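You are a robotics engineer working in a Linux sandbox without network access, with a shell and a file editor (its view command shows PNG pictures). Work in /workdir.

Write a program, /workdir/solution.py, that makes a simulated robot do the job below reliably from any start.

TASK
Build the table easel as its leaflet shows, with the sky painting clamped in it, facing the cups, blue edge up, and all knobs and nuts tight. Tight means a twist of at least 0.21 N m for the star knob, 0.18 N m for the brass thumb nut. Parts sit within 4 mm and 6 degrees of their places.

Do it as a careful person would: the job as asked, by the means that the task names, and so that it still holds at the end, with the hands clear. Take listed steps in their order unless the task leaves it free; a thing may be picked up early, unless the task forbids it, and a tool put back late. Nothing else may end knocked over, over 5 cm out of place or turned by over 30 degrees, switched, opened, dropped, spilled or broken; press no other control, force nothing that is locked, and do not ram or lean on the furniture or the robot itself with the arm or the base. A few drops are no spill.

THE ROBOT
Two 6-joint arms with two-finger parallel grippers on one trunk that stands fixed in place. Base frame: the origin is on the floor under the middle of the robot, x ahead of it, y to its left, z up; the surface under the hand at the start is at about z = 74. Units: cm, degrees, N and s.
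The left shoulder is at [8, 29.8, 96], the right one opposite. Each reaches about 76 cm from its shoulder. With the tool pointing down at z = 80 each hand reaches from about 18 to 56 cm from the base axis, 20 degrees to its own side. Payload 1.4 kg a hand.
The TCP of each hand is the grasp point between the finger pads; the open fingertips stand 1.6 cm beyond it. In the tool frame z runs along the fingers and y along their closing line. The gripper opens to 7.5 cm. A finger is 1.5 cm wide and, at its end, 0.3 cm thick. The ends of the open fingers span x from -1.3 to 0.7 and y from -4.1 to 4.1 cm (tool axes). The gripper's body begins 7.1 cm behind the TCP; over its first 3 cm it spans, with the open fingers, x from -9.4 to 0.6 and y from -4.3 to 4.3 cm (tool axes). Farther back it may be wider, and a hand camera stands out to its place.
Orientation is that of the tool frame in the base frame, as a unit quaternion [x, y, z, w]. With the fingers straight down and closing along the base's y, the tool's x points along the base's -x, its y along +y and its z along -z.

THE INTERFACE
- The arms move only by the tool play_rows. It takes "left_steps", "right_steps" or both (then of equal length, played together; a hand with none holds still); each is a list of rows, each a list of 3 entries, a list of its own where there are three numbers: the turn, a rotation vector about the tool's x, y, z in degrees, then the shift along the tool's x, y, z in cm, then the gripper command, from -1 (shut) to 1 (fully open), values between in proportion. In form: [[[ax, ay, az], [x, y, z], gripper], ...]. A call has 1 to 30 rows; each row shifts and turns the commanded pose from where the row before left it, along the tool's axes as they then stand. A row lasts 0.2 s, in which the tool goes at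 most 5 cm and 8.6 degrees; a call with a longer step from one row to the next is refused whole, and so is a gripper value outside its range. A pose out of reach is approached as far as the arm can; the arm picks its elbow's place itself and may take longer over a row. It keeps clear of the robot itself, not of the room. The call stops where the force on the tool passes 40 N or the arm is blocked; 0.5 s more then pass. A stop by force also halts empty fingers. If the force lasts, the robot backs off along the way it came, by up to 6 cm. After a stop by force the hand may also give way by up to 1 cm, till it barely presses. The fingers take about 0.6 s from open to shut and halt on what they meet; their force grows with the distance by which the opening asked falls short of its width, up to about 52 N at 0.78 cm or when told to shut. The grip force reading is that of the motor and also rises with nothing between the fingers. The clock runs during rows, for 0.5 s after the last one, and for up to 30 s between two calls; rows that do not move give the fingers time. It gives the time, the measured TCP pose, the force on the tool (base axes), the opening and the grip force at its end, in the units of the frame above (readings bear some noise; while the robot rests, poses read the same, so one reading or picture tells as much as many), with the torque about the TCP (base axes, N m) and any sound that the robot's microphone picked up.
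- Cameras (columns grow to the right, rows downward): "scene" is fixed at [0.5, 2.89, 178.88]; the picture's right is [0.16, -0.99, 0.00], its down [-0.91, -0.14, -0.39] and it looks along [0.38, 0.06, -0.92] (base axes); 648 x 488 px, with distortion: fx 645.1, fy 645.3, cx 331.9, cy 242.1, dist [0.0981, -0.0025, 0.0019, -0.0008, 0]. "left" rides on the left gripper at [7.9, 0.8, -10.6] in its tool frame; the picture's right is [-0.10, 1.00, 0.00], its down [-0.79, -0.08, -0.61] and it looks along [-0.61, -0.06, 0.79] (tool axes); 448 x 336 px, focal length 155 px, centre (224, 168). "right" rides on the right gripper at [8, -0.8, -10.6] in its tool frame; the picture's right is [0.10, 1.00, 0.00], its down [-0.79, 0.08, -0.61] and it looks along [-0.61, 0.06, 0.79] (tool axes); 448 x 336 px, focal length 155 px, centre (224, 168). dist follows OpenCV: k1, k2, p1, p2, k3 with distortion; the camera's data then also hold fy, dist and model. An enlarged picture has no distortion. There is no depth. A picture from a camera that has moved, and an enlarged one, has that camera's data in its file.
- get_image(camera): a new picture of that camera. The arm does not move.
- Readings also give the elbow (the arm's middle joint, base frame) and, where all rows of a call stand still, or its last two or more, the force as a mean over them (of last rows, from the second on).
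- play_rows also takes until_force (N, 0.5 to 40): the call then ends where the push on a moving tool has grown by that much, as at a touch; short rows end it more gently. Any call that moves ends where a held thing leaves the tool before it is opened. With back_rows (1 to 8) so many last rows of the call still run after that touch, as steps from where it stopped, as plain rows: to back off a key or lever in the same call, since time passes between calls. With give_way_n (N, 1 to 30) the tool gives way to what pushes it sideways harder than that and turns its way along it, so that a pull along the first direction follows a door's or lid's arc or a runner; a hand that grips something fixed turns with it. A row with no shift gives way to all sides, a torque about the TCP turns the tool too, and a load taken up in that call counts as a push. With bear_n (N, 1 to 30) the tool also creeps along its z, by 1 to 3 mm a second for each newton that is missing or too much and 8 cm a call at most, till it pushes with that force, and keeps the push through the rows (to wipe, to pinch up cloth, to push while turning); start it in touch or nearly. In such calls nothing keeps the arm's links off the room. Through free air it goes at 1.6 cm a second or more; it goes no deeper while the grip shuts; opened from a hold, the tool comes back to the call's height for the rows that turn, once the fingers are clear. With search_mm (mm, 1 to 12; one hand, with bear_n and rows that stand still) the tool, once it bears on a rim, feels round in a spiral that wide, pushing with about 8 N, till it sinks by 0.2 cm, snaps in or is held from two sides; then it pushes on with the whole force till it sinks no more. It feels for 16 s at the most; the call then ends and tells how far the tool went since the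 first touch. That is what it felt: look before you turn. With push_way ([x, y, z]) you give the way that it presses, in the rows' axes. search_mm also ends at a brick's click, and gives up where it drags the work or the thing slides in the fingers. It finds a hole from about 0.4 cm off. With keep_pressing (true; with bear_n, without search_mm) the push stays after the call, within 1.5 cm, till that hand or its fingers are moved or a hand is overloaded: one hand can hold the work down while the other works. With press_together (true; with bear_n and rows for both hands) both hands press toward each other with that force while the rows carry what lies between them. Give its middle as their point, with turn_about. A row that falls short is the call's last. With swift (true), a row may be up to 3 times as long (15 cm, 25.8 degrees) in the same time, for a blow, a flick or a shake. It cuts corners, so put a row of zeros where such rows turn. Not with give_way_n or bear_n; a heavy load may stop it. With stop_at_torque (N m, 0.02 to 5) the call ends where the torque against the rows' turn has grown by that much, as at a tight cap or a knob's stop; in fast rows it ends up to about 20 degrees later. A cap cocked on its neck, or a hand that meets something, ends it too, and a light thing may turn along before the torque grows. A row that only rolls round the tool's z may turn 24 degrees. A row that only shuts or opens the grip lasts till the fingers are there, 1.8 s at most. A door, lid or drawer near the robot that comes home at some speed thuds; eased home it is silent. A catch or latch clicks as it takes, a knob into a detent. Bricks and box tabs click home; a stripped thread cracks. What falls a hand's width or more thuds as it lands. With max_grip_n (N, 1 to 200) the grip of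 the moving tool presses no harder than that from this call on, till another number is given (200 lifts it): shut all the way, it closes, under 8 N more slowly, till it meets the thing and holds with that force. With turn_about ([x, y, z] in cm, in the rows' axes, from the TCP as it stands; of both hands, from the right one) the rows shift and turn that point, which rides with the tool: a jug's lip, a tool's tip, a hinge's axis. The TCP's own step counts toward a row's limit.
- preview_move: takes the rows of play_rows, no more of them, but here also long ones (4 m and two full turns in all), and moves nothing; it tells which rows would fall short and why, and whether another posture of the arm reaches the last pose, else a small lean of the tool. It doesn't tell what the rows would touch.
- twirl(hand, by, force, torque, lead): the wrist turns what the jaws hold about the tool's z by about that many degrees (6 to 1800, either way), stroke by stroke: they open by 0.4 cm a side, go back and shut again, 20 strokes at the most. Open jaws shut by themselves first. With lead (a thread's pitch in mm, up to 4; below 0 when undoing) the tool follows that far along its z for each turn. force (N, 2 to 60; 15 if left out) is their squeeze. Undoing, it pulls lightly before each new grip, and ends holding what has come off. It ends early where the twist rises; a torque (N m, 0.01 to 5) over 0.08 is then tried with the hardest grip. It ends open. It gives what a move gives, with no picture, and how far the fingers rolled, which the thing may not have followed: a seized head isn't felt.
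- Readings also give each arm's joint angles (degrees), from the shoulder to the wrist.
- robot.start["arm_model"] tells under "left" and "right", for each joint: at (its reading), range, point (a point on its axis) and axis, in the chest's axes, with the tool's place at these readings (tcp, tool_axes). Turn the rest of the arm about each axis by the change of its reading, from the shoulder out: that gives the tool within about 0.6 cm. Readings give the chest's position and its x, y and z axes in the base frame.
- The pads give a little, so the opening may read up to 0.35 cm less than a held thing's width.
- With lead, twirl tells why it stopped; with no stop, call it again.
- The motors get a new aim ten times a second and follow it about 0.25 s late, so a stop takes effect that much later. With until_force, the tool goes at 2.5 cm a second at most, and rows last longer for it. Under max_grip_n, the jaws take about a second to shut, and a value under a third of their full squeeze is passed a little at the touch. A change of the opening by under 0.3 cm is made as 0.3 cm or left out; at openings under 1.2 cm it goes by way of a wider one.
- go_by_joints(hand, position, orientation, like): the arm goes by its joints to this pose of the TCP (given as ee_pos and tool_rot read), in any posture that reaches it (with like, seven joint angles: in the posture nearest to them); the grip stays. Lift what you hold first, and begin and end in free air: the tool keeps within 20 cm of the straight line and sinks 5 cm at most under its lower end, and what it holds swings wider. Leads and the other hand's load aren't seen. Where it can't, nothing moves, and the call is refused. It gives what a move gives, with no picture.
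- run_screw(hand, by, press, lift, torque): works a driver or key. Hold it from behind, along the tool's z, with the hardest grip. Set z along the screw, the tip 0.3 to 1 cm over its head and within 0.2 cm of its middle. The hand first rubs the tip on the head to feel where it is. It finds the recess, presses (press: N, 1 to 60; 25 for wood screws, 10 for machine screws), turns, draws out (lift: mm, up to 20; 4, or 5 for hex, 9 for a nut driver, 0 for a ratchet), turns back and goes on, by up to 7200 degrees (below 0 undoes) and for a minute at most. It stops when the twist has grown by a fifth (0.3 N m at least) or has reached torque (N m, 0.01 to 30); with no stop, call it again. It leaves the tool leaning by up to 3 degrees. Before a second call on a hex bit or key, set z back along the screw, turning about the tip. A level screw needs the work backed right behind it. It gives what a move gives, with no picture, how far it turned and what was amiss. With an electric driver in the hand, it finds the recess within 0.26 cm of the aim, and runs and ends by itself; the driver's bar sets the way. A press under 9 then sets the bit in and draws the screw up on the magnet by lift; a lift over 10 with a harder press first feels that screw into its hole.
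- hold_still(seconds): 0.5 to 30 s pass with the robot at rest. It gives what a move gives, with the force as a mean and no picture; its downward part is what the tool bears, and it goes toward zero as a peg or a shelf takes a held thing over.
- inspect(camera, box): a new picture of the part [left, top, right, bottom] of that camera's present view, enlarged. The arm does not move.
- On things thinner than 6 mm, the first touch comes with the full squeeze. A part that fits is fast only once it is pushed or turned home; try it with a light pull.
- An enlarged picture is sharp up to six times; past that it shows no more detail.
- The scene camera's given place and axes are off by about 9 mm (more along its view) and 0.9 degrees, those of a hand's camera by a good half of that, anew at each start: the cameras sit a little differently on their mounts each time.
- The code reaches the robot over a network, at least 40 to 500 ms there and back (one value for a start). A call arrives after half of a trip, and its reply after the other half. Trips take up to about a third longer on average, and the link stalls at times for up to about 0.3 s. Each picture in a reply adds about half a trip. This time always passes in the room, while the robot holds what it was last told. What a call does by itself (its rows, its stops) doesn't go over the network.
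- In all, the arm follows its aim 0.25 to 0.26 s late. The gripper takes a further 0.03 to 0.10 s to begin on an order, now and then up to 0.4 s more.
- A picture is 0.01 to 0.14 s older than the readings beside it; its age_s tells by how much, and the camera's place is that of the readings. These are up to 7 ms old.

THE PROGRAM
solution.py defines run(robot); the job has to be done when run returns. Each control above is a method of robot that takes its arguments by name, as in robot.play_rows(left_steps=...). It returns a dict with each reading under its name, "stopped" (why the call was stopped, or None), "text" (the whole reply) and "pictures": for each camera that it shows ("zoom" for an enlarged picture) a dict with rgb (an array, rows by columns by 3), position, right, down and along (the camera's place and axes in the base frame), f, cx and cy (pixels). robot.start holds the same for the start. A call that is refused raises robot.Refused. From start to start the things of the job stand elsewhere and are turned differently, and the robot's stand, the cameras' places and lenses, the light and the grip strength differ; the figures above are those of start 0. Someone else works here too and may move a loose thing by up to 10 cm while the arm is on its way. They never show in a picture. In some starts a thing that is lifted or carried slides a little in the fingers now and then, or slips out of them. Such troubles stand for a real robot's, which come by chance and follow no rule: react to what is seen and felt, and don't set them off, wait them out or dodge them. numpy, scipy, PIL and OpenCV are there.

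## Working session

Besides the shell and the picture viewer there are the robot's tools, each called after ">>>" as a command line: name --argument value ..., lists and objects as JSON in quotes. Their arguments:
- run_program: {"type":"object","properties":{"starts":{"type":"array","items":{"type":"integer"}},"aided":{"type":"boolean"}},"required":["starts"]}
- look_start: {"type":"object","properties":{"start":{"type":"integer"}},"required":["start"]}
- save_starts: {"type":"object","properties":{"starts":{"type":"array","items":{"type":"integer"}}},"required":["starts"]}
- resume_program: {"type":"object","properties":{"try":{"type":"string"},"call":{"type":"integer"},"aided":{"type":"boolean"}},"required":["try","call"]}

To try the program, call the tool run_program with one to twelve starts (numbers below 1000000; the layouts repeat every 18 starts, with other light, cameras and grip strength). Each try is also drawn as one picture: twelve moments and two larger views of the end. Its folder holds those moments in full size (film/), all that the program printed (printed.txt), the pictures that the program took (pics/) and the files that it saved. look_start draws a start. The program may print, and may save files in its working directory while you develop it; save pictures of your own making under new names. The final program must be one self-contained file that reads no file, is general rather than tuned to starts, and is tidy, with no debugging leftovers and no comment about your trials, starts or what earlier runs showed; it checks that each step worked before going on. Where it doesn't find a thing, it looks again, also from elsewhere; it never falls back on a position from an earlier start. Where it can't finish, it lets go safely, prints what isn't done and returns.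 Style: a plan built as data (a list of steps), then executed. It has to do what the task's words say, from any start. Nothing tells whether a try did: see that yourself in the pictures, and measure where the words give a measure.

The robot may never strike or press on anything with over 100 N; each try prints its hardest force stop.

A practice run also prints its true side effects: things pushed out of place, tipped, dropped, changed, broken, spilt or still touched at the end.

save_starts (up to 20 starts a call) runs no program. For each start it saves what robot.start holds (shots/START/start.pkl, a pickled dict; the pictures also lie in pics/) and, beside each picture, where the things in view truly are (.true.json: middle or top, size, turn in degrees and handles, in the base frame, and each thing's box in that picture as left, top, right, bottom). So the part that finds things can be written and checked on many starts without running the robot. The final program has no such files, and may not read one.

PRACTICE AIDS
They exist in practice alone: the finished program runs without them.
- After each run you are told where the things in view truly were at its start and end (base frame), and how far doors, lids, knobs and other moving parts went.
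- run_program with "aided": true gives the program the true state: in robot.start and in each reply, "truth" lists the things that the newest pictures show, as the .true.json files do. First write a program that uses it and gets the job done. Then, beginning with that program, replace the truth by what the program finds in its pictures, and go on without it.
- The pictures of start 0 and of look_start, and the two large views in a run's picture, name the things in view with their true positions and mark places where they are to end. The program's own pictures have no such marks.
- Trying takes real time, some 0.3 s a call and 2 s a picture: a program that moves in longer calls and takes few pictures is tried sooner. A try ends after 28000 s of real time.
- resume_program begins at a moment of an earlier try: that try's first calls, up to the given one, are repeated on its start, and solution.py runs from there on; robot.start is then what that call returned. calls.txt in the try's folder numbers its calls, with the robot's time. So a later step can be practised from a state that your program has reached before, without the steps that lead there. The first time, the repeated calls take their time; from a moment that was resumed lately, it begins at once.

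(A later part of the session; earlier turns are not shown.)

```bash
cd /workdir; cat src/l_build.py src/z_run.py
```

```text
# ---------------------------------------------------------------- putting the easel together

# A seat: the part's pose in the base's axes, the way out, how far out the part first meets its mate, how far it is
# pushed at the first try, how far out it stays till it is screwed down, and the uprights that it hangs on.
Seat = collections.namedtuple("Seat", "kind pose way depth bite rest posts")
FOOT = BOARD + BEAM - SOCKET
PEG_Z = FOOT + CROSS_HOLE
LEDGE_Z = PEG_Z + 0.7
CANVAS_Z = LEDGE_Z + LEDGE
CLAMP_Z = CANVAS_Z + 12.3
RAIL_Z = FOOT + POST_TOP
TIP_Z = FOOT + POST_TIP
SEATS = {"foot beam": Seat("beam", shift(0, STUD_Y, BOARD), Z, STUD_TOP - BOARD, 0.8, 0, ()),
         "ledge": Seat("ledge", shift(0, STUD_Y - LEDGE_Y, LEDGE_Z), Z, TIP_Z - LEDGE_Z, 3.6, 0, (-1, 1)),
         "painting": Seat("painting", shift(0, STUD_Y - 1.85, CANVAS_Z), Z, 1.8, 0.8, 0, (-1, 1)),
         "top clamp": Seat("clamp", shift(0, STUD_Y - CLAMP_Y, CLAMP_Z), Z, TIP_Z - CLAMP_Z, 4.0, 0, (-1, 1)),
         "head rail": Seat("rail", shift(0, STUD_Y, RAIL_Z), Z, TIP_Z - RAIL_Z, 0.8, 0, (-1, 1))}
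for hand, sign in (("left", -1), ("right", 1)):
    SEATS |= {hand + " knob": Seat("knob", shift(sign * STUD_X, STUD_Y, BOARD + BEAM), Z, STUD_TOP - BOARD - BEAM, 0.95, 0.75, ()),
              hand + " upright": Seat("upright", shift(sign * POST_X, STUD_Y, FOOT), Z, SOCKET, 0.8, 0, ()),
              hand + " peg": Seat("peg", shift(sign * POST_X, STUD_Y + PEG_SHANK - 0.9, PEG_Z) @ turn(X, 90), -Y, PEG_SHANK, 0.8, 0, (sign,)),
              hand + " nut": Seat("nut", shift(sign * POST_X, STUD_Y, RAIL_Z + 1.2), Z, TIP_Z - RAIL_Z - 1.2, 0.6, 0.6, (sign,)),
              hand + " cup": Seat("cup", shift(sign * WELL_X, WELL_Y, BOARD - WELL_DEPTH), Z, WELL_DEPTH, 0.8, 0, ())}
TRIALS = np.array([(0, 0), (0, 0)] + [(r * math.cos(a), r * math.sin(a)) for r, first in ((0.11, 0), (0.2, 30))
                                      for a in np.radians(first + np.array([270, 90, 330, 150, 210, 30]))])
MOUTH = {"knob": 3.0, "nut": 2.5, "peg": 2.5, "upright": 3.0, "cup": 3.5}
WIGGLES = {"peg": (0.25, 0.15, 0), "upright": (0.08, 0.08, 3.0)}
SINKS = {"upright": 2.0}
HOPELESS = 80.0
SWAYING = ("upright", "peg", "ledge", "painting", "clamp", "rail", "nut")


def way_in(seat, base):
    """The offsets through which a part comes to its seat."""
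    return np.array([shift(*(base[:3, :3] @ seat.way * out)) for out in np.linspace(seat.depth + 1.2, seat.rest, 3 + int(seat.depth / 5))])


class Builder(Carrier):
    """Sets the parts into their seats."""

    def __init__(self, robot):
        super().__init__(robot)
        self.posts, self.seated = {}, {}

    def site(self, seat, out=0.0):
        """Where the seat's part belongs when it is this far out of its seat, going by how the uprights truly stand."""
        T = shift(*(seat.way * out)) @ seat.pose
        height = min(T[2, 3] - FOOT, POST_TIP)
        posts = [(k, self.posts[k]) for k in seat.posts if k in self.posts]
        if posts:
            off = np.array([apply(post.local, (0, 0, height)) - (k * POST_X, STUD_Y, FOOT + height) for k, post in posts])
            yaw = math.degrees((off[1, 1] - off[0, 1]) / (2 * POST_X)) if len(off) == 2 else wrap(heading(posts[0][1].local), 180)
            T = shift(*off.mean(0)) @ turn(Z, yaw, (np.mean(seat.posts) * POST_X, STUD_Y, 0)) @ T
        return self.base.T @ T

    def out_of(self, seat, part):
        return float((inv(self.base.T)[:3, :3] @ (part.T - self.site(seat))[:3, 3]) @ seat.way)

    def puts(self, seat, obstacles):
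        return options(self.arms, seat.kind, self.site(seat), way_in(seat, self.base.T), obstacles)

    def jolt(self, size=1.0):
        """The easel may have slid, and its uprights swayed with all that they bear, under a touch."""
        self.doubt.widen(self.base, size * LYING * (1.5, 0.4, 0.4))
        sway, size = {}, min(size, 1)
        for thing in self.seated.values():
            if thing.kind in SWAYING:
                height, post = thing.local[2, 3] - FOOT, thing.kind == "upright"
                sway[thing] = size * math.radians(0.7) * np.array([(1, 0), (0, post), (0, 0), (0, height), (-height, 0), (0, 0)])
                own = play((0.5, 0.5, 0.3)) * (0.3 if "top clamp" in self.seated else 1) if post else play((0.6, 0.3, 0.2), 0.03)
                self.doubt.widen(thing, size * own)
        self.doubt.widen_together(sway)

    # -- making room

    def fitting(self, seats):
        """For each seat, the tool poses of each grasp (in the base's axes) with which the hand has room on the easel."""
        ghosts, fits = [ghost(thing.kind, inv(self.base.T) @ thing.T) for thing in self.things if self.base in thing.chain()], []
        for seat in seats:
            handling, fit = HANDLING[seat.kind], {}
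            for held in handling.grasps:
                points, pad = self.arms[0].outline(held.opening)
                runs = way_in(seat, np.eye(4)) @ seat.pose @ handling.turns[:, None] @ held.pose
                fit[held] = runs[[clearance(np.vstack([apply(T, points) for T in run]), ghosts, np.tile(pad, len(run)), -0.6) > 0
                                  for run in runs]][:, [0, -1]]
            fits.append({held: runs for held, runs in fit.items() if len(runs)})
            ghosts.append(ghost(seat.kind, seat.pose))
        return fits

    def plan_place(self, seats):
        """The pick and put that stand the easel best for the work that is left, and the loose parts in the way there."""
        parts = {kind: iter(self.loose(kind)) for kind in HANDLING}
        parts = [next(parts[seat.kind]) for seat in seats]
        picks = [self.picks(part, parts + self.fixtures) for part in parts]
        here, holds = self.base.T, self.picks(self.base, self.fixed_things())
        spots = np.array([on_table(x, y, yaw) for x in range(32, 45, 2) for y in range(-8, 27, 2) for yaw in range(-130, -49, 10)])
        spots = np.r_[[here], spots[self.free_spots(self.base, spots, self.fixtures, 1.5)]]
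        crowd = np.array([~self.free_spots(self.base, spots, [part], 1.5) for part in parts]).T & (np.arange(len(spots)) > 0)[:, None]
        moves = 5 + crowd @ [RELAY[part.kind] + 30 * (not found) for part, found in zip(parts, picks)]
        totals = moves + 2 * np.min([np.full(len(spots), np.inf)] + [ease(*key, "base", spots, LIFT)[:, 0] for key in holds], 0)
        totals[0] = moves[0] = 0
        far = 1.5 * np.maximum(0, spots[:, 0, 3] - 41)
        totals, moves = totals + far, moves + far

        def fetching(seat, key, found, ghosts=()):
            free = key in found and (not ghosts or found[key].room(ghosts) > 0.5)
            handed_over = seat.kind in ("ledge", "upright") and not any(arm is key[0] for arm, _ in found)
            return key[1].cost + min(found[key].cost if free else math.inf, RELAY[seat.kind] + 20 * handed_over)

        for seat, found, fit in zip(seats, picks, self.fitting(seats)):
            totals += np.min([np.full(len(spots), HOPELESS)] + [fetching(seat, (arm, held), found) + strain(arm, spots[:, None, None] @ runs).min(1)
                                                                for arm in self.arms for held, runs in fit.items()], 0)
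        best = (math.inf, (None, None), [])
        for _ in range(25):
            k = totals.argmin()
            if totals[k] > best[0] - 3:
                break
            blockers = list(itertools.compress(parts, crowd[k]))
            others = [part for part in parts if part not in blockers]
            cost, *move = best_pair(holds, options(self.arms, "base", spots[k], LIFT, others + self.fixtures)) if k else (0, None, None)
            cost += moves[k]
            ghosts = [ghost(thing.kind, spots[k] @ inv(here) @ thing.T) for thing in self.things if self.base in thing.chain()]
            each = []
            for seat, part, found in zip(seats, parts, picks):
                if cost < best[0]:
                    others = [other for other in others if other is not part]
                    puts = options(self.arms, seat.kind, spots[k] @ seat.pose, way_in(seat, spots[k]), others + ghosts + self.fixtures)
                    each.append(min([HOPELESS] + [put.cost + fetching(seat, key, found, ghosts) for key, put in puts.items()]))
                    cost += each[-1]
                    ghosts.append(ghost(seat.kind, spots[k] @ seat.pose))
            note("place", fmt(spots[k]), round(totals[k], 1), round(cost, 1), np.round(each, 1), [part.kind for part in blockers])
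            if cost < best[0] and all(self.plan_stow(part, move, spots[k])[0] for part in blockers):
                best = (cost, move, blockers)
            totals[np.r_[k == 0, np.abs(spots[1:] - spots[k])[:, :2].max(1) @ (10, 0, 0, 1) < 3]] = np.inf
        return best[1:]

    def face_easel(self, names):
        """Stand the easel where the hands can get at these seats."""
        move, blockers = self.plan_place([SEATS[name] for name in names])
        for part in blockers:
            pick, put = self.plan_stow(part, move, move[1].pose)
            if pick is None:
                raise Trouble("the %s can't be moved out of the easel's way" % part.kind)
            self.shift_part(part, pick, put)
        if move[0]:
            self.shift_part(self.base, *move)

    def lay_ready(self, names):
        """Lay out afresh those parts that could not go straight from where they lie into these seats."""
        parts, ghosts, used, spared = {kind: iter(self.loose(kind)) for kind in HANDLING}, [], [], []
        for seat in (SEATS[name] for name in names):
            part = next(parts[seat.kind])
            then = self.fixed_things(used + [part]) + ghosts
            puts = self.puts(seat, then)
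            if not self.picks(part, self.fixed_things()):
                self.free_up(part)
            direct = best_pair(self.picks(part, then), puts)[0]
            if direct > RELAY[seat.kind]:
                cost, pick, put = self.plan_relay(part, puts, self.fixed_things(), then, spared)
                note("relay", seat.kind, round(direct, 1), round(cost, 1))
                if cost + RELAY[seat.kind] - 2 < direct:
                    self.shift_part(part, pick, put)
            spared += [option for option in best_pair(self.picks(part, then), puts)[1:] if option and option.room([]) > 1.5]
            ghosts.append(ghost(seat.kind, self.site(seat)))
            used.append(part)

    def fetch(self, seat):
        """Take hold of a part in a way that will serve at the seat; returns the hold that it is to have there."""
        for _ in range(6):
            parts = [arm.load for arm in self.arms if arm.load] or self.loose(seat.kind)
            now, puts = self.fixed_things(), {part: self.puts(seat, self.fixed_things([part])) for part in parts}
            cost, pick, put, part = min((best_pair(self.picks(part, now), puts[part]) + (part,) for part in parts), key=lambda item: item[0])
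            if pick:
                note("choose", seat.kind, round(cost, 1), pick.arm.side, HANDLING[seat.kind].grasps.index(pick.grasp))
                self.pick(part, pick)
                return put
            _, pick, put, part = min((self.plan_relay(part, puts[part], now, now) + (part,) for part in parts), key=lambda item: item[0])
            if pick:
                self.shift_part(part, pick, put)
            elif puts[part] and not self.picks(part, now):
                self.free_up(part)
            elif not self.make_way(part, self.site(seat)[:3, 3], lambda others: best_pair(self.picks(part, others), self.puts(seat, others))[1:]):
                break
        raise Trouble("no hand can bring the %s to its seat" % seat.kind)

    # -- fitting

    def insert(self, arm, seat, spin):
        """Bring the held part to its seat, find the way in and push it on till it may be let go."""
        part, wiggle = arm.load, WIGGLES.get(seat.kind)

        def goal(out):
            return self.site(seat, out) @ shift(*trial) @ spin

        def look(jolt=0.0):
            self.jolt(jolt)
            mouth = box_corners(*both(MOUTH.get(seat.kind, 4.0), self.site(seat, seat.depth)[:3, 3]))
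            self.look(arm, mouth if seat.kind in MOUTH else None, self.base, afar=np.r_[mouth, reach_of(part, 1.5)])
            note("seen", round(self.out_of(seat, part), 2), fmt(inv(goal(0)) @ part.T), fmt(self.base.T))
            return self.out_of(seat, part)

        def enter():
            self.close_in(arm, lambda: goal(seat.depth + 0.35) @ inv(part.local), look, 0.1)
            self.feed(arm, goal, seat.depth + 0.35, inside, *((26, wiggle) if wiggle else (10 + int(3 * seat.bite),)))
            note("entry", trial, inside, self.out_of(seat, part), fmt(inv(goal(0)) @ part.T))
            return look(1.0) < max(inside, seat.rest) + (0.45 if wiggle else 0.3)

        def back_out(far):
            far = max(0, seat.depth + far - self.out_of(seat, part))
            self.glide(arm, shift(*(self.base.T[:3, :3] @ seat.way * far)) @ arm.tool.T, 0.6)

        trial, inside = TRIALS[0], seat.depth - seat.bite
        self.travel(arm, goal(seat.depth + 1.2) @ inv(part.local))
        self.doubt.widen(part, IN_HAND)
        look(0.3)
        try:
            if gap_between(part.T, goal(seat.depth + 1.2))[0] > 0.6:
                self.close_in(arm, lambda: goal(seat.depth + 1.2) @ inv(part.local), look, 0.3, 1)
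            for trial in TRIALS:
                if enter():
                    break
                back_out(0.6)
            else:
                raise Trouble("the %s does not go in" % part.kind)
        except Trouble:
            if arm.load:
                back_out(1.5)
            raise
        trial, out, stalls = TRIALS[0], self.out_of(seat, part), 0
        seen, last = out, SINKS.get(seat.kind, seat.rest)
        while out > last + 0.2 and stalls < (8 if seat.kind == "peg" else 3):
            stop = out - 1.3 if out > last + 1.6 else last - 0.2
            self.feed(arm, goal, out, stop, *((24, np.multiply(0.7, wiggle)) if wiggle else (8,)))
            note("down", round(stop, 2), fmt(inv(goal(0)) @ part.T))
            stalled = self.out_of(seat, part) > max(stop, last) + 0.45
            out, stalls = stop, stalls + (stalled or stop < last)
            if stalled or stop < last or stop < seen - 5 or seat.kind == "peg":
                out = seen = look(0.5)
                if stop < last and out < last + {"peg": 0.2, "clamp": 0.95, "upright": 0.5}.get(seat.kind, 0.35):
                    break

    def mount(self, name):
        """Fetch a part and leave it in the named seat."""
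        seat = SEATS[name]
        if name not in self.seated:
            put = self.fetch(seat)
            arm, part = put.arm, put.arm.load
            spin = min(HANDLING[seat.kind].turns, key=lambda T: gap_between(self.site(seat) @ T, put.pose)[1])
            self.insert(arm, seat, spin)
            if seat.kind == "upright":
                self.release(arm, self.base, self.site(seat, 0.8) @ spin, play(1, (0.03, 0.03, 1.0)))
                self.posts[np.sign(seat.pose[0, 3])] = part
            else:
                self.release(arm, self.base, self.site(seat, self.out_of(seat, part)) @ spin, play((1.2, 0.5, 0.5), (0.08, 0.08, 0.2)))
            self.jolt(0.5)
            self.seated[name] = part
            self.withdraw(arm)
            shares = self.look(arm, close_up(part), self.base, afar=reach_of(part, 3))
            note("seated", name, fmt(inv(self.site(seat) @ spin) @ part.T), shares.get(part), truths(self, seat.kind))
        self.snug(seat, self.seated[name])

    def poke(self, part, points, side, far):
        """Push a part on the easel at one of these points from the given side of the base; returns the arm that did it."""
        normal = self.base.T[:3, :3] @ side
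        touch = best_touch(self.arms, apply(part.T, points), normal, [-far * normal], part, self.fixed_things([part]))
        if touch is None:
            raise Trouble("no finger can get at the %s" % part.kind)
        self.touch(part, touch, normal, [-far * normal])
        return touch.arm

    def snug(self, seat, part):
        """See that a part which has been let go sits at the bottom of its seat, and coax it there if it doesn't."""
        for trial in range(6):
            out = self.out_of(seat, part)
            if out < seat.rest + 0.27:
                return
            if seat.kind == "clamp" and trial % 3 != 2:
                points = [(x, -0.9, z) for z in (9.5, 8) for x in (0, -4, 4)]
                arm = self.poke(self.seated["painting"], points, -Y, 0.9 + 0.15 * trial)
            else:
                top = {"peg": [(0, 0, PEG_LENGTH)], "upright": [(0, 0, POST_TIP)], "cup": [(x, 0, 3.4) for x in both(2.1)],
                       "ledge": [(x, -2.3, 3.97) for x in (0, -3, 3)], "clamp": [(0, CLAMP_Y, 2.3)]}
                arm = self.poke(part, top.get(seat.kind, [(0, 0, part.shape.corners[:, 2].max())]), seat.way, out - seat.rest + 0.15)
            self.doubt.widen(part, 0.3 * np.r_[0, 0, 0, seat.way][:, None])
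            self.jolt()
            self.look(arm, close_up(part), self.base)
            note("snug", round(self.out_of(seat, part), 2), truths(self, seat.kind))
        raise Trouble("the %s does not sit in its place" % part.kind)

    # -- screwing down

    def best_stroke(self, seat, part):
        """The arm, grasp and range of turn that serve best for turning a knob or nut on its stud."""
        best, obstacles, angles = (0, None), self.fixed_things([part]), np.arange(0, 360, 10)
        for arm, held in itertools.product(self.arms, HANDLING[part.kind].grasps):
            tools = np.array([[self.site(seat, out) @ turn(Z, angle) @ held.pose for out in (seat.rest + 2.2, 0.1)] for angle in angles])
            free = np.isfinite(strain(arm, tools))
            for k in np.flatnonzero(free):
                qs = np.array([arm.joints_for(T, 1) for T in tools[k]])
                free[k] = np.all(slack(qs) > (2, 7)) and arm.room(qs, held.opening, obstacles) > 0.1
            for first in range(len(angles)):
                n = len(list(itertools.takewhile(bool, np.roll(free, -first))))
                span = min(10 * (n - 1), 170)
                worth = span / (1 + 0.15 * held.cost) + n / 10
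                if span >= 30 and worth > best[0]:
                    middle = angles[first] + 5 * (n - 1)
                    best = (worth, (arm, held, middle + span / 2, middle - span / 2))
        if best[1] is None:
            raise Trouble("no hand can turn the %s" % part.kind)
        return best[1]

    def swing(self, arm, seat, G, outs, angles, degrees, **options):
        """Swing the tool, which is at G in a part's axes, about the seat's stud; tells whether it was stopped."""
        steps = np.linspace(0, 1, 2 + int(abs(angles[1] - angles[0]) / 10))
        aims = [self.reading_for(arm, self.site(seat, np.interp(s, (0, 0.15, 1), outs)) @ turn(Z, np.interp(s, (0, 1), angles)) @ G)
                for s in steps]
        return self.play(arm, paced([arm.aim] + aims, 3.0, degrees), swift=degrees > 8, **options)

    def tighten(self, name):
        """Screw a knob or nut down, stroke by stroke, till the twist has stopped the hand twice running."""
        seat, part = SEATS[name], self.seated[name]
        arm, held, start, end = self.best_stroke(seat, part)
        note("stroke", arm.side, fmt(held.pose), start, end)

        def ready(up=0.0):
            return self.site(seat, self.out_of(seat, part) + up) @ turn(Z, start) @ held.pose

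        self.engage(arm)
        self.open(arm, held.opening)
        self.travel(arm, ready(2.0))
        self.look(arm, reach_of(part, 2), self.base)
        self.close_in(arm, ready, lambda: self.look(arm, reach_of(part, 3), self.base, False), 0.15, 1)
        stops, turned = 0, 0.0
        for _ in range(int(3600 / (start - end)) + 6):
            out, before = self.out_of(seat, part), heading(self.base.T)
            near = out < 0.2 or turned > 1650
            self.clasp(arm, part, held)
            press, drop = (0.3 if near else 0.0), (start - end) / 3200
            stopped = self.swing(arm, seat, held.pose, (out, out - press, out - press - drop), (start, end),
                                 3.0 if stops else 5.0 if near else 13.0, stop_at_torque=TWIST[seat.kind] + 0.1 * (not near))
            reached = end + wrap(heading(inv(self.site(seat)) @ part.T) - end - 120) + 120
            turned += start - reached
            out = max(0.0, out - (start - reached) / 3200)
            self.release(arm, self.base, self.site(seat, out), play(0, (0.02, 0.02, 0.06)))
            self.jolt(0.4)
            self.swing(arm, seat, held.pose, (out, out, out), (reached, start), 18.0)
            self.look(arm, reach_of(part, 3), self.base, False)
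            dragged = wrap(before - heading(self.base.T))
            note("turned", round(turned), round(start - reached), "out %.2f" % self.out_of(seat, part), "dragged %.1f" % dragged,
                 stopped and stopped[:70], fmt(inv(ready()) @ arm.tool.T), fmt(self.base.T))
            low = self.out_of(seat, part) < 0.25
            if low and (dragged > 5 or stopped and stops and start - reached < 35):
                note("tight", name, truths(self, seat.kind))
                return self.withdraw(arm)
            stops = stops + 1 if stopped and low else 0
            if gap_between(arm.tool.T, ready())[0] > 0.15:
                self.settle(arm, ready(), close=0.15)
        self.withdraw(arm)
        raise Trouble("the %s does not get tight" % name)

    # -- ending

    def stand_clear(self):
        for arm in self.arms:
            self.park(arm)


TWIST = {"knob": 0.27, "nut": 0.25}


# ---------------------------------------------------------------- the plan

UPPER_WORKS = ["right upright", "left upright", "right peg", "left peg", "ledge", "painting", "top clamp", "head rail",
               "left nut", "right nut", "left cup", "right cup"]
PLAN = [
    ("survey",),
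    ("mount", "foot beam"),
    ("mount", "left knob"), ("tighten", "left knob"),
    ("mount", "right knob"), ("tighten", "right knob"),
    ("face_easel", UPPER_WORKS), ("lay_ready", UPPER_WORKS),
    ("mount", "right upright"), ("mount", "left upright"),
    ("mount", "right peg"), ("mount", "left peg"),
    ("mount", "ledge"),
    ("mount", "painting"),
    ("mount", "top clamp"),
    ("mount", "head rail"),
    ("mount", "left nut"), ("tighten", "left nut"),
    ("mount", "right nut"), ("tighten", "right nut"),
    ("mount", "left cup"), ("mount", "right cup"),
    ("stand_clear",),
]
TRIES = 5


def attempt(builder, step):
    """Carry out one step of the plan, with some new tries; returns what kept it from being done, if anything."""
    trouble = None
    for _ in range(TRIES):
        try:
            if isinstance(trouble, Lost):
                builder.find_again(trouble.body)
            getattr(builder, step[0])(*step[1:])
            return None
        except (Trouble, builder.robot.Refused) as error:
            trouble = error
            note("TROUBLE", step[0], error)
    return trouble


def run(robot):
    builder = begin(robot)
    for k, step in enumerate(PLAN):
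        if not checkpoint(builder, k, step):
            continue
        trouble = attempt(builder, step)
        if trouble:
            print("Not done:", step, trouble)
            return
    print("done")
```

```bash
cd /workdir; cat src/h_shop.py src/k_carry.py
```

```text
# ---------------------------------------------------------------- the robot and what it knows

class Trouble(Exception):
    """A step did not go as it should."""


class Lost(Trouble):
    """A thing is not where it should be."""

    def __init__(self, body):
        super().__init__("the %s is not where it was" % body.kind)
        self.body = body


TREMOR = np.array([0.45, 0.45, 0.55, 0.7, 0.7, 0.7])
LYING = play((0, 0, 1), (1, 1, 0))
IN_HAND = play((0.6, 1.5, 0.6), (0.15, 0.06, 0.15))


def read_pose(reply, side):
    return pose(Rotation.from_quat(reply[side + "_tool_rot"]).as_matrix(), reply[side + "_ee_pos"])


def row(A, B, grip):
    step = untwist(inv(A) @ B)
    return [np.degrees(step[:3]).round(4).tolist(), step[3:].round(4).tolist(), grip]


def pooled(shares, body):
    """The support of a body together with all that rides on it; None where they are out of sight."""
    each = np.array([share for thing, share in shares.items() if body in thing.chain()])
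    return (each[:, 0] @ each[:, 1] + 0.01) / (each[:, 1].sum() + 1) if len(each) else None


def reach_of(body, margin=0.6):
    """The corners of a box round the body."""
    lo, hi = body.bounds()
    return box_corners(lo - margin, hi + margin)


def paced(poses, cm, degrees):
    """Rows' poses along a finely given way, with a gentle start and end."""
    lengths = np.cumsum([0] + [max(far / cm, angle / degrees, 1e-6) for far, angle in map(gap_between, poses, poses[1:])])
    n = math.ceil(lengths[-1] + 2) if lengths[-1] > 1 else 1
    speeds = np.minimum(np.minimum(np.arange(n) + 1, n - np.arange(n)) / 3, 1)
    marks = np.interp(np.cumsum(speeds) / speeds.sum() * lengths[-1], lengths, np.arange(len(poses)))
    return [blend(poses[k], poses[k + 1], m - k) for m in marks for k in [min(int(m), len(poses) - 2)]]


class Shop:
    """Moves the arms, takes pictures and keeps the model of the table in step with them."""

    def __init__(self, robot):
        start = robot.start
        self.robot, self.rng, self.doubt = robot, np.random.default_rng(0), Doubt()
        self.things, self.fixtures = [], [Body("robot", STAND, np.eye(4))]
        self.lenses, self.scene = start["pictures"], Body("camera", None, np.eye(4))
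        self.arms = [Arm(side, inv(read_pose(start, side)) @ picture_pose(self.lenses[side])) for side in SIDE]
        self.distrust()
        self.read(start)
        for arm in self.arms:
            arm.aim = arm.reading

    def distrust(self):
        """Forget what has been learnt about the errors of the arms and cameras."""
        self.scene.local, self.fixtures[0].local = picture_pose(self.lenses["scene"]), np.eye(4)
        self.doubt.reset(self.scene, play(0.7, 0.8))
        self.doubt.reset(self.fixtures[0], play((0, 0, 0.3), (0.4, 0.2, 0.1)))
        for arm in self.arms:
            arm.camera.local, arm.errors[:] = arm.mount, 0
            self.doubt.reset(arm, np.eye(ERRORS))
            self.doubt.reset(arm.camera, play(0.35, 0.4))

    def read(self, reply):
        for arm in self.arms:
            far, angle = gap_between(arm.reading, read_pose(reply, arm.side))
            arm.reading, arm.gap = read_pose(reply, arm.side), reply[arm.side + "_finger_gap"]
            self.doubt.fade(arm, math.exp(-far / 25 - angle / 50 - (0.06 if far > 0.03 else 0)))
            arm.update()
        self.reply = reply
        return reply

    def other(self, arm):
        return self.arms[1 - self.arms.index(arm)]

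    def obstacles(self, arm, but=()):
        things = [thing for thing in self.things if arm.load not in thing.chain() and thing not in but]
        return things + self.fixtures + self.other(arm).bodies()

    # -- moving

    def play(self, arm, aims, **options):
        """Play rows through these commanded poses; tells why they stopped, if they did."""
        for k in range(0, len(aims), 30):
            some = aims[k:k + 30]
            rows = [row(A, B, arm.grip) for A, B in zip([arm.aim] + some, some)]
            reply = self.read(self.robot.play_rows(**{arm.side + "_steps": rows}, **options))
            arm.aim = arm.reading if reply["stopped"] else some[-1]
            note("play", arm.side, len(rows), options, reply)
            if arm.load and arm.grip == -1 and arm.gap < arm.grasp.width - 0.8:
                raise Lost(self.disown(arm))
            if reply["stopped"]:
                return reply["stopped"]
        return None

    def disown(self, arm):
        """The load has left the fingers: it is taken to lie below them till it is found."""
        part, arm.load = arm.load, None
        part.attach(None)
        part.local = shift(z=TABLE - part.bounds()[0][2]) @ part.local
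        self.doubt.reset(part, LYING)
        return part

    def reading_for(self, arm, T):
        q = arm.joints_for(T)
        if slack(q) < -0.5:
            raise Trouble("a pose is out of the %s arm's reach" % arm.side)
        return forward(arm.side, q)

    def glide(self, arm, T, cm=1.0, degrees=4.0, **options):
        """Move the tool straight to T."""
        way = [arm.aim] + line_of(arm.aim, self.reading_for(arm, T), 50, 50)
        return self.play(arm, paced(way, cm, degrees), **options)

    def shaken(self, arm, aims, sizes):
        """The aims with a tremor of the joints laid over them, which undoes their friction."""
        return [forward(arm.side, inverse(arm.side, aim) + (-1) ** k * size * TREMOR) for k, (aim, size) in enumerate(zip(aims, sizes))]

    def settle(self, arm, T, cm=1.0, close=0.07):
        """Move the tool straight to T through free air, and make up for what it falls short."""
        for trust in (1.0, 0.7, 0.6):
            goal = self.reading_for(arm, T)
            aims = paced([arm.aim, goal], cm, 4.0) + self.shaken(arm, [goal] * 9, np.linspace(1, 0, 9))
            if self.play(arm, aims) or gap_between(arm.aim, arm.reading)[0] > 2:
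                raise Trouble("the %s hand was stopped" % arm.side)
            arm.aim = blend(arm.aim, arm.reading, trust)
            far, angle = gap_between(arm.tool.T, T)
            if far < close and angle < 6 * close:
                return
        if far > 0.5:
            raise Trouble("the %s hand falls short" % arm.side)

    def travel(self, arm, T):
        """Bring the tool to T round all that is in the way."""
        goal = inverse(arm.side, self.reading_for(arm, T))
        way = next(filter(None, (find_way(arm, goal, self.obstacles(arm), self.rng, margin) for margin in (1.8, 1.1))), None)
        if way is None:
            raise Trouble("there is no free way for the %s arm" % arm.side)
        arm.aim = arm.reading
        aims = []
        for a, b in zip(way, way[1:]):
            poses = [forward(arm.side, q) for q in [a] + between(a, b, 1.5)]
            aims += paced(poses, *((3.5, 7.5) if arm.load is None else (2.5, 6.0)))
        if self.play(arm, aims) or gap_between(arm.reading, arm.aim)[0] > 3:
            raise Trouble("the %s arm was held up on its way" % arm.side)

    def open(self, arm, gap):
        arm.grip = float(np.clip(gap / 3.75 - 1, -1, 1))
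        self.play(arm, [arm.aim])

    def shut(self, arm, force):
        arm.grip = -1.0
        self.play(arm, [arm.aim], max_grip_n=force)

    # -- looking

    def shoot(self, arm=None, around=None):
        """A picture of an arm's camera or of the scene camera; an enlarged one of the points around, if given."""
        name, camera = (arm.side, arm.camera) if arm else ("scene", self.scene)
        if around is None:
            return View(self.robot.get_image(camera=name)["pictures"][name], camera)
        lens = self.lenses[name]
        size = np.array(lens["rgb"].shape[1::-1])
        Q = apply(inv(camera.T), around)
        U = np.clip(Q[:, :2] / np.maximum(Q[:, 2:], 1) * lens["f"] + (lens["cx"], lens["cy"]), 0, size)
        half = size / 2 * np.clip(((np.ptp(U, axis=0) + 16) / size).max(), 0.22, 1)
        middle = np.clip((U.min(0) + U.max(0)) / 2, half, size - half)
        box = np.r_[middle - half, middle + half].round().astype(int).tolist()
        return View(self.robot.inspect(camera=name, box=box)["pictures"]["zoom"], camera)

    def screens(self):
        return self.things + self.fixtures[:1] + [body for arm in self.arms for body in arm.bodies()]

    def supports(self, views, bodies):
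        """For each body, the share of its visible edge that the views confirm, and how many points that is."""
        screens, shares = self.screens(), {}
        for body in bodies:
            each = np.array([view.support(body, screens) for view in views])
            shares[body] = (each[:, 0] @ each[:, 1] / max(1, each[:, 1].sum()), int(each[:, 1].sum()))
        return shares

    def study(self, views, marks=()):
        """Bring the model into line with these pictures. Returns the supports of the things in view."""
        arms = [arm for arm in self.arms if any(view.camera is arm.camera for view in views)]
        screens = self.screens()
        targets = [thing for thing in self.things + list(marks) if any(len(view.visible(thing, screens)[0]) >= 8 for view in views)]
        for attempt in range(2):
            nodes = {node for body in targets + [view.camera for view in views] for node in body.chain()}
            bodies = [key for key in self.doubt.spans if key in nodes]
            free, gain = self.doubt.freedom(bodies, [arm for arm in self.arms if arm in arms or arm.tool in nodes])
            before = {body: body.local for body in free}
            a, spread = fit(views, targets, free, screens, rng=self.rng)
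            if attempt == 0:
                shares = self.supports(views, targets)
            for body, local in before.items():
                body.local = local
            good = [body for body in targets if shares[body][0] > 0.4]
            if len(good) == len(targets) or attempt == 1:
                self.doubt.accept(gain, a, spread)
            if len(good) in (0, len(targets)):
                break
            targets = good
        for view in views:
            view.charts = {}
        note("study", views, shares, self)
        return shares

    def look(self, arm, around=None, needed=None, whole=True, afar=None):
        """Study the hand's view, and the parts of it and of the scene camera's that show the points around and afar.

        The needed thing and the load are sought more widely."""
        for thing in self.things:
            if thing.parent is None:
                self.doubt.widen(thing, LYING * (0.1, 0.03, 0.03))
        self.doubt.widen(self.scene, play(0.02, 0.03))
        views = [self.shoot(arm)] if whole else []
        views += [self.shoot(camera, P) for camera, P in ((arm, around), (None, afar)) if P is not None]
        shares = self.study(views)
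        if needed and afar is None and pooled(shares, needed) is None:
            views.append(self.shoot(None, reach_of(needed, 6)))
            shares = self.study(views)
        for body, doubt in ((needed, LYING * (5, 1.2, 1.2)), (arm.load, 4 * IN_HAND)):
            if body and (pooled(shares, body) or 1) < 0.55:
                self.doubt.widen(body, doubt)
                shares = self.study(views)
        if needed and (pooled(shares, needed) or 1) < 0.45:
            raise Lost(needed)
        return shares


# ---------------------------------------------------------------- picking up, carrying and putting down

RELAY = {kind: 11.0 for kind in HANDLING} | {"peg": 15.0, "painting": 20.0}
FIRM = Body("table", None, np.eye(4))
APRON = Shape().box(both(14), (-10, 8), (0, 30))


def close_up(part):
    """What to enlarge when looking at a part: nothing for a big one."""
    return reach_of(part) if np.ptp(part.shape.corners, axis=0).max() < 6 else None


def ghost(kind, T):
    """A part where it is yet to come."""
    return Body(kind, SHAPES[kind], T, FIRM)


class Carrier(Scout):
    """Moves the parts about on the table."""

    def engage(self, arm):
        self.park(self.other(arm))

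    def fixed_things(self, but=()):
        return [thing for thing in self.things if thing not in but and thing.chain()[-1].kind != "tool"] + self.fixtures

    def loose(self, kind):
        return [thing for thing in self.things if thing.kind == kind and thing.parent is None]

    def picks(self, part, obstacles):
        """The ways to take hold of a part, or the one way in which it is held."""
        for arm in self.arms:
            if arm.load is part:
                return {(arm, arm.grasp): Option(0.0, arm, arm.grasp, None)}
        return options(self.arms, part.kind, part.T, LIFT, [body for body in obstacles if part not in body.chain()])

    def free_spots(self, part, poses, obstacles, margin):
        """Which of the poses keep the part on the table and leave the margin between it and the obstacles."""
        P = ((poses[:, None, :3, :3] @ part.shape.cloud(2.0)[:, :, None])[..., 0] + poses[:, None, :3, 3]).reshape(-1, 3)
        return ((distances(P, obstacles) > margin) & self.clutter.bears(P)).reshape(len(poses), -1).all(1)

    def plan_relay(self, part, puts, now, then, spared=(), stand=None):
        """The cost, pick and put of a move on the table after which the part can be taken with a grasp of puts.

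        It is to be out of the way of the spared options, and of the easel where that stands or is to stand."""
        now, then = ([body for body in bodies if body is not part] for bodies in (now, then))
        picks, best = self.picks(part, now), (math.inf, None, None)
        if not picks or not puts:
            return best
        yaws = range(0, 360 // len(HANDLING[part.kind].turns), 15)
        spots = np.array([on_table(x, y, yaw) @ REST[part.kind] for x in range(21, 58, 3) for y in range(-39, 52, 3) for yaw in yaws])
        ends = []
        for found in (picks, puts):
            keys = sorted(found, key=lambda key: found[key].cost + key[1].cost)
            keys = [key for arm in self.arms for key in [key for key in keys if key[0] is arm][:4]]
            ends.append((keys, np.array([found[key].cost + key[1].cost + ease(*key, part.kind, spots, LIFT[::2]).min(1) for key in keys])))
        costs = ends[0][1].min(0) + ends[1][1].min(0) + np.linalg.norm(spots[:, :3, 3] - part.T[:3, 3], axis=1) / 40
        order = np.argsort(costs)[:np.isfinite(costs).sum()]
        if len(order):
            apron = Body("room", APRON, self.base.T if stand is None else stand)
            order = order[self.free_spots(part, spots[order], list({*now, *then, apron}), 2.2)]
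        order = (k for k in order[:600] if all(option.room([ghost(part.kind, spots[k])]) > 1.5 for option in spared))
        for k in itertools.islice(order, 80):
            if costs[k] > best[0] - 1:
                break
            give, take = (keys[each[:, k].argmin()] for keys, each in ends)
            put = best_turn(*give, part.kind, spots[k], LIFT, now)
            cost = picks[give].cost + give[1].cost + put.cost + puts[take].cost + take[1].cost
            if cost < best[0]:
                best = min(best, (cost + best_turn(*take, part.kind, spots[k], LIFT, then).cost, picks[give], put), key=lambda item: item[0])
        return best

    def clasp(self, arm, part, held):
        self.shut(arm, HANDLING[part.kind].squeeze)
        if abs(arm.gap - held.width + 0.1) > 0.45:
            self.open(arm, held.opening)
            self.withdraw(arm)
            raise Trouble("the fingers did not close on the %s" % part.kind)
        part.parent, part.local, part.perch, arm.load, arm.grasp = arm.tool, inv(held.pose), 0.0, part, held
        self.doubt.reset(part, IN_HAND)

    def release(self, arm, parent, T, doubt):
        part = arm.load
        self.open(arm, min(arm.grasp.opening, arm.grasp.width + 1.3))
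        arm.load, part.parent = None, parent
        part.place(T)
        self.doubt.reset(part, doubt)

    def withdraw(self, arm, far=4.0):
        """Draw the open hand off along the freest line."""
        T, best = arm.tool.T, (-math.inf, None)
        for way in (Z, -T[:3, 2], unit(Z - T[:3, 2]), -unit(T[:3, 2] * (1, 1, 0))):
            qs = np.array([arm.joints_for(shift(*(way * d)) @ T, 1) for d in np.linspace(0, far, 5)[1:]])
            if slack(qs).min() > 0:
                rooms = [arm.room([q], arm.gap, self.obstacles(arm), floor=TABLE - 1) for q in qs]
                best = max(best, (min(rooms) + 0.2 * rooms[-1], tuple(way)))
        if best[1] is None or self.glide(arm, shift(*(far * np.array(best[1]))) @ T):
            raise Trouble("the %s hand can't draw back" % arm.side)

    def close_in(self, arm, goal, look, close, looks=2):
        """Bring the tool to the pose that goal() tells, till a look confirms it."""
        for _ in range(looks):
            self.settle(arm, goal(), close=close)
            look()
            far, angle = gap_between(arm.tool.T, goal())
            note("align", fmt(inv(goal()) @ arm.tool.T))
            if far < close and angle < 6 * close:
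                return
        self.settle(arm, goal(), close=close)

    def pick(self, part, option):
        arm, held = option.arm, option.grasp
        if arm.load is part:
            return
        G = inv(part.T) @ option.pose @ held.pose
        self.engage(arm)
        self.open(arm, held.opening)
        planned = part.T
        self.travel(arm, LIFT[0] @ part.T @ G)
        self.look(arm, close_up(part), part)
        if gap_between(planned, part.T)[0] > 1.2:
            raise Trouble("the %s has been shifted" % part.kind)
        above = np.clip(part.bounds()[1][2] + 0.4 - apply(part.T @ G, TIPS)[:, 2].min(), 1.4, 3.0)
        self.close_in(arm, lambda: shift(z=above) @ part.T @ G, lambda: self.look(arm, close_up(part), part), 0.18, 1)
        self.settle(arm, part.T @ G, 0.6, 0.12)
        overhung = STAND.corners[:, 0].max() + 0.7 - part.bounds()[0][0]
        self.clasp(arm, part, held)
        if overhung > 0:
            self.glide(arm, shift(overhung, 0, 0.4) @ arm.tool.T, 0.5)
        self.glide(arm, LIFT[0] @ arm.tool.T)
        self.look(arm, close_up(part))
        note("lifted", fmt(held.pose @ part.local))

    def feed(self, arm, goal, start, end, rows, wiggle=(0, 0, 0)):
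        """Carry the held part from goal(start) to goal(end), trembling, and wiggled along its x and y and about its z."""
        steps = np.arange(1, rows + 1)
        sizes = np.minimum(1, np.minimum(steps, rows - steps) / 3)
        asides = wiggle * sizes[:, None] * np.sin(steps[:, None] * np.pi / (3, 7, 4))
        aims = [self.reading_for(arm, goal(start + (end - start) * min(1, k / (rows - 2))) @ shift(x, y) @ turn(Z, yaw) @ inv(arm.load.local))
                for k, (x, y, yaw) in zip(steps, asides)]
        return self.play(arm, self.shaken(arm, aims, 0.8 * sizes))

    def put_down(self, arm, T):
        part = arm.load
        self.travel(arm, LIFT[0] @ T @ inv(part.local))
        self.doubt.widen(part, IN_HAND)
        self.close_in(arm, lambda: shift(z=1.0) @ T @ inv(part.local), lambda: self.look(arm, close_up(part)), 0.25)
        self.feed(arm, lambda height: shift(z=height) @ T, 1.0, -0.15, 8)
        self.release(arm, None, T, LYING * (1.5, 0.3, 0.3))
        self.withdraw(arm)
        self.look(arm, close_up(part), part)

    def shift_part(self, part, pick, put):
        note("shift", part.kind, pick.arm.side, HANDLING[part.kind].grasps.index(pick.grasp), fmt(put.pose))
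        self.pick(part, pick)
        self.put_down(pick.arm, put.pose)

    def plan_stow(self, part, spared, stand=None):
        """The pick and put that take a part out of the way, to where it can be picked up again."""
        anyhow = {(arm, held): Option(0.0, arm, held, None) for arm in self.arms for held in HANDLING[part.kind].grasps}
        return self.plan_relay(part, anyhow, self.fixed_things(), self.fixed_things(), spared, stand)[1:]

    def make_way(self, part, near, wish):
        """Stow a loose part near the point, without which wish(obstacles) has options; tells whether there was one."""
        others = [thing for thing in self.things if thing.parent is None and thing not in (part, self.base)]
        for other in sorted(others, key=lambda thing: clearance(near[None], [thing], floor=0) + np.linalg.norm(thing.T[:3, 3] - near) / 9)[:6]:
            found = list(filter(None, wish(self.fixed_things([part, other]))))
            pick, put = self.plan_stow(other, sorted(found, key=lambda option: option.cost)[:2]) if found else (None, None)
            if pick:
                self.shift_part(other, pick, put)
                return True
        return False

    def touch(self, part, option, normal, moves):
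        """Set shut fingertips on a part, and move them by the steps given."""
        arm, T = option.arm, option.pose
        note("touch", part.kind, arm.side, fmt(T), np.round(moves, 1).tolist())
        G, root = inv(part.T) @ T, part.chain()[-1]
        self.engage(arm)
        self.open(arm, 0.0)
        self.travel(arm, shift(*(3 * normal)) @ T)
        self.look(arm, close_up(part), root)
        self.close_in(arm, lambda: shift(*(0.8 * normal)) @ part.T @ G, lambda: self.look(arm, close_up(part), root), 0.15, 1)
        T = part.T @ G
        for move in moves:
            self.glide(arm, shift(*move) @ T, 0.3)
        self.glide(arm, shift(*(3 * normal)) @ arm.tool.T)

    def plan_drag(self, part, others):
        """How a fingertip on its top can draw a part to where it can be picked up: a list of one option, and the move."""
        shoulders = sorted((links(arm.side, arm.q)[0][:3, 3] - part.T[:3, 3] for arm in self.arms), key=np.linalg.norm)
        inward = math.degrees(math.atan2(shoulders[0][1], shoulders[0][0])) if part.T[0, 3] > 40 else 0.0
        top = apply(part.T @ inv(REST[part.kind]), [(0, 0, part.bounds()[1][2] - TABLE - 1.0 * (part.kind == "cup"))])
        if best_touch(self.arms, top, Z, [-0.35 * Z], None, others):
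            for far, aside in itertools.product((3, 4, 5, 6.5, 8), (0, 25, -25, 50, -50)):
                move = far * turn(Z, inward + aside)[:3, 0]
                way = np.array([shift(*(move * s)) @ part.T for s in (0.4, 0.7, 1.0)])
                if self.free_spots(part, way, [body for body in others if body is not self.fixtures[0]], 0.4).all() and any(
                        option.cost < 12 for option in options(self.arms, part.kind, shift(*(-0.15 * move)) @ way[-1], LIFT, others).values()):
                    touch = best_touch(self.arms, top, Z, [-0.35 * Z, move - 0.35 * Z], None, others)
                    if touch:
                        return [touch], move
        return [], None

    def free_up(self, part):
        """Do something for a part that no hand can pick up: move another one aside, or draw it over the table."""
        where = part.T[:3, 3]
        touches, move = self.plan_drag(part, self.fixed_things([part]))
        if touches:
            self.touch(part, touches[0], Z, [-0.35 * Z, move - 0.35 * Z])
            part.local = shift(*move) @ part.local
            self.doubt.reset(part, LYING * (6, 0.8, 0.8))
            self.look(touches[0].arm, close_up(part), part)
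        elif not (self.make_way(part, where, lambda others: self.picks(part, others).values())
                  or self.make_way(part, where, lambda others: self.plan_drag(part, others)[0])):
            raise Trouble("no hand can get at the %s" % part.kind)
```

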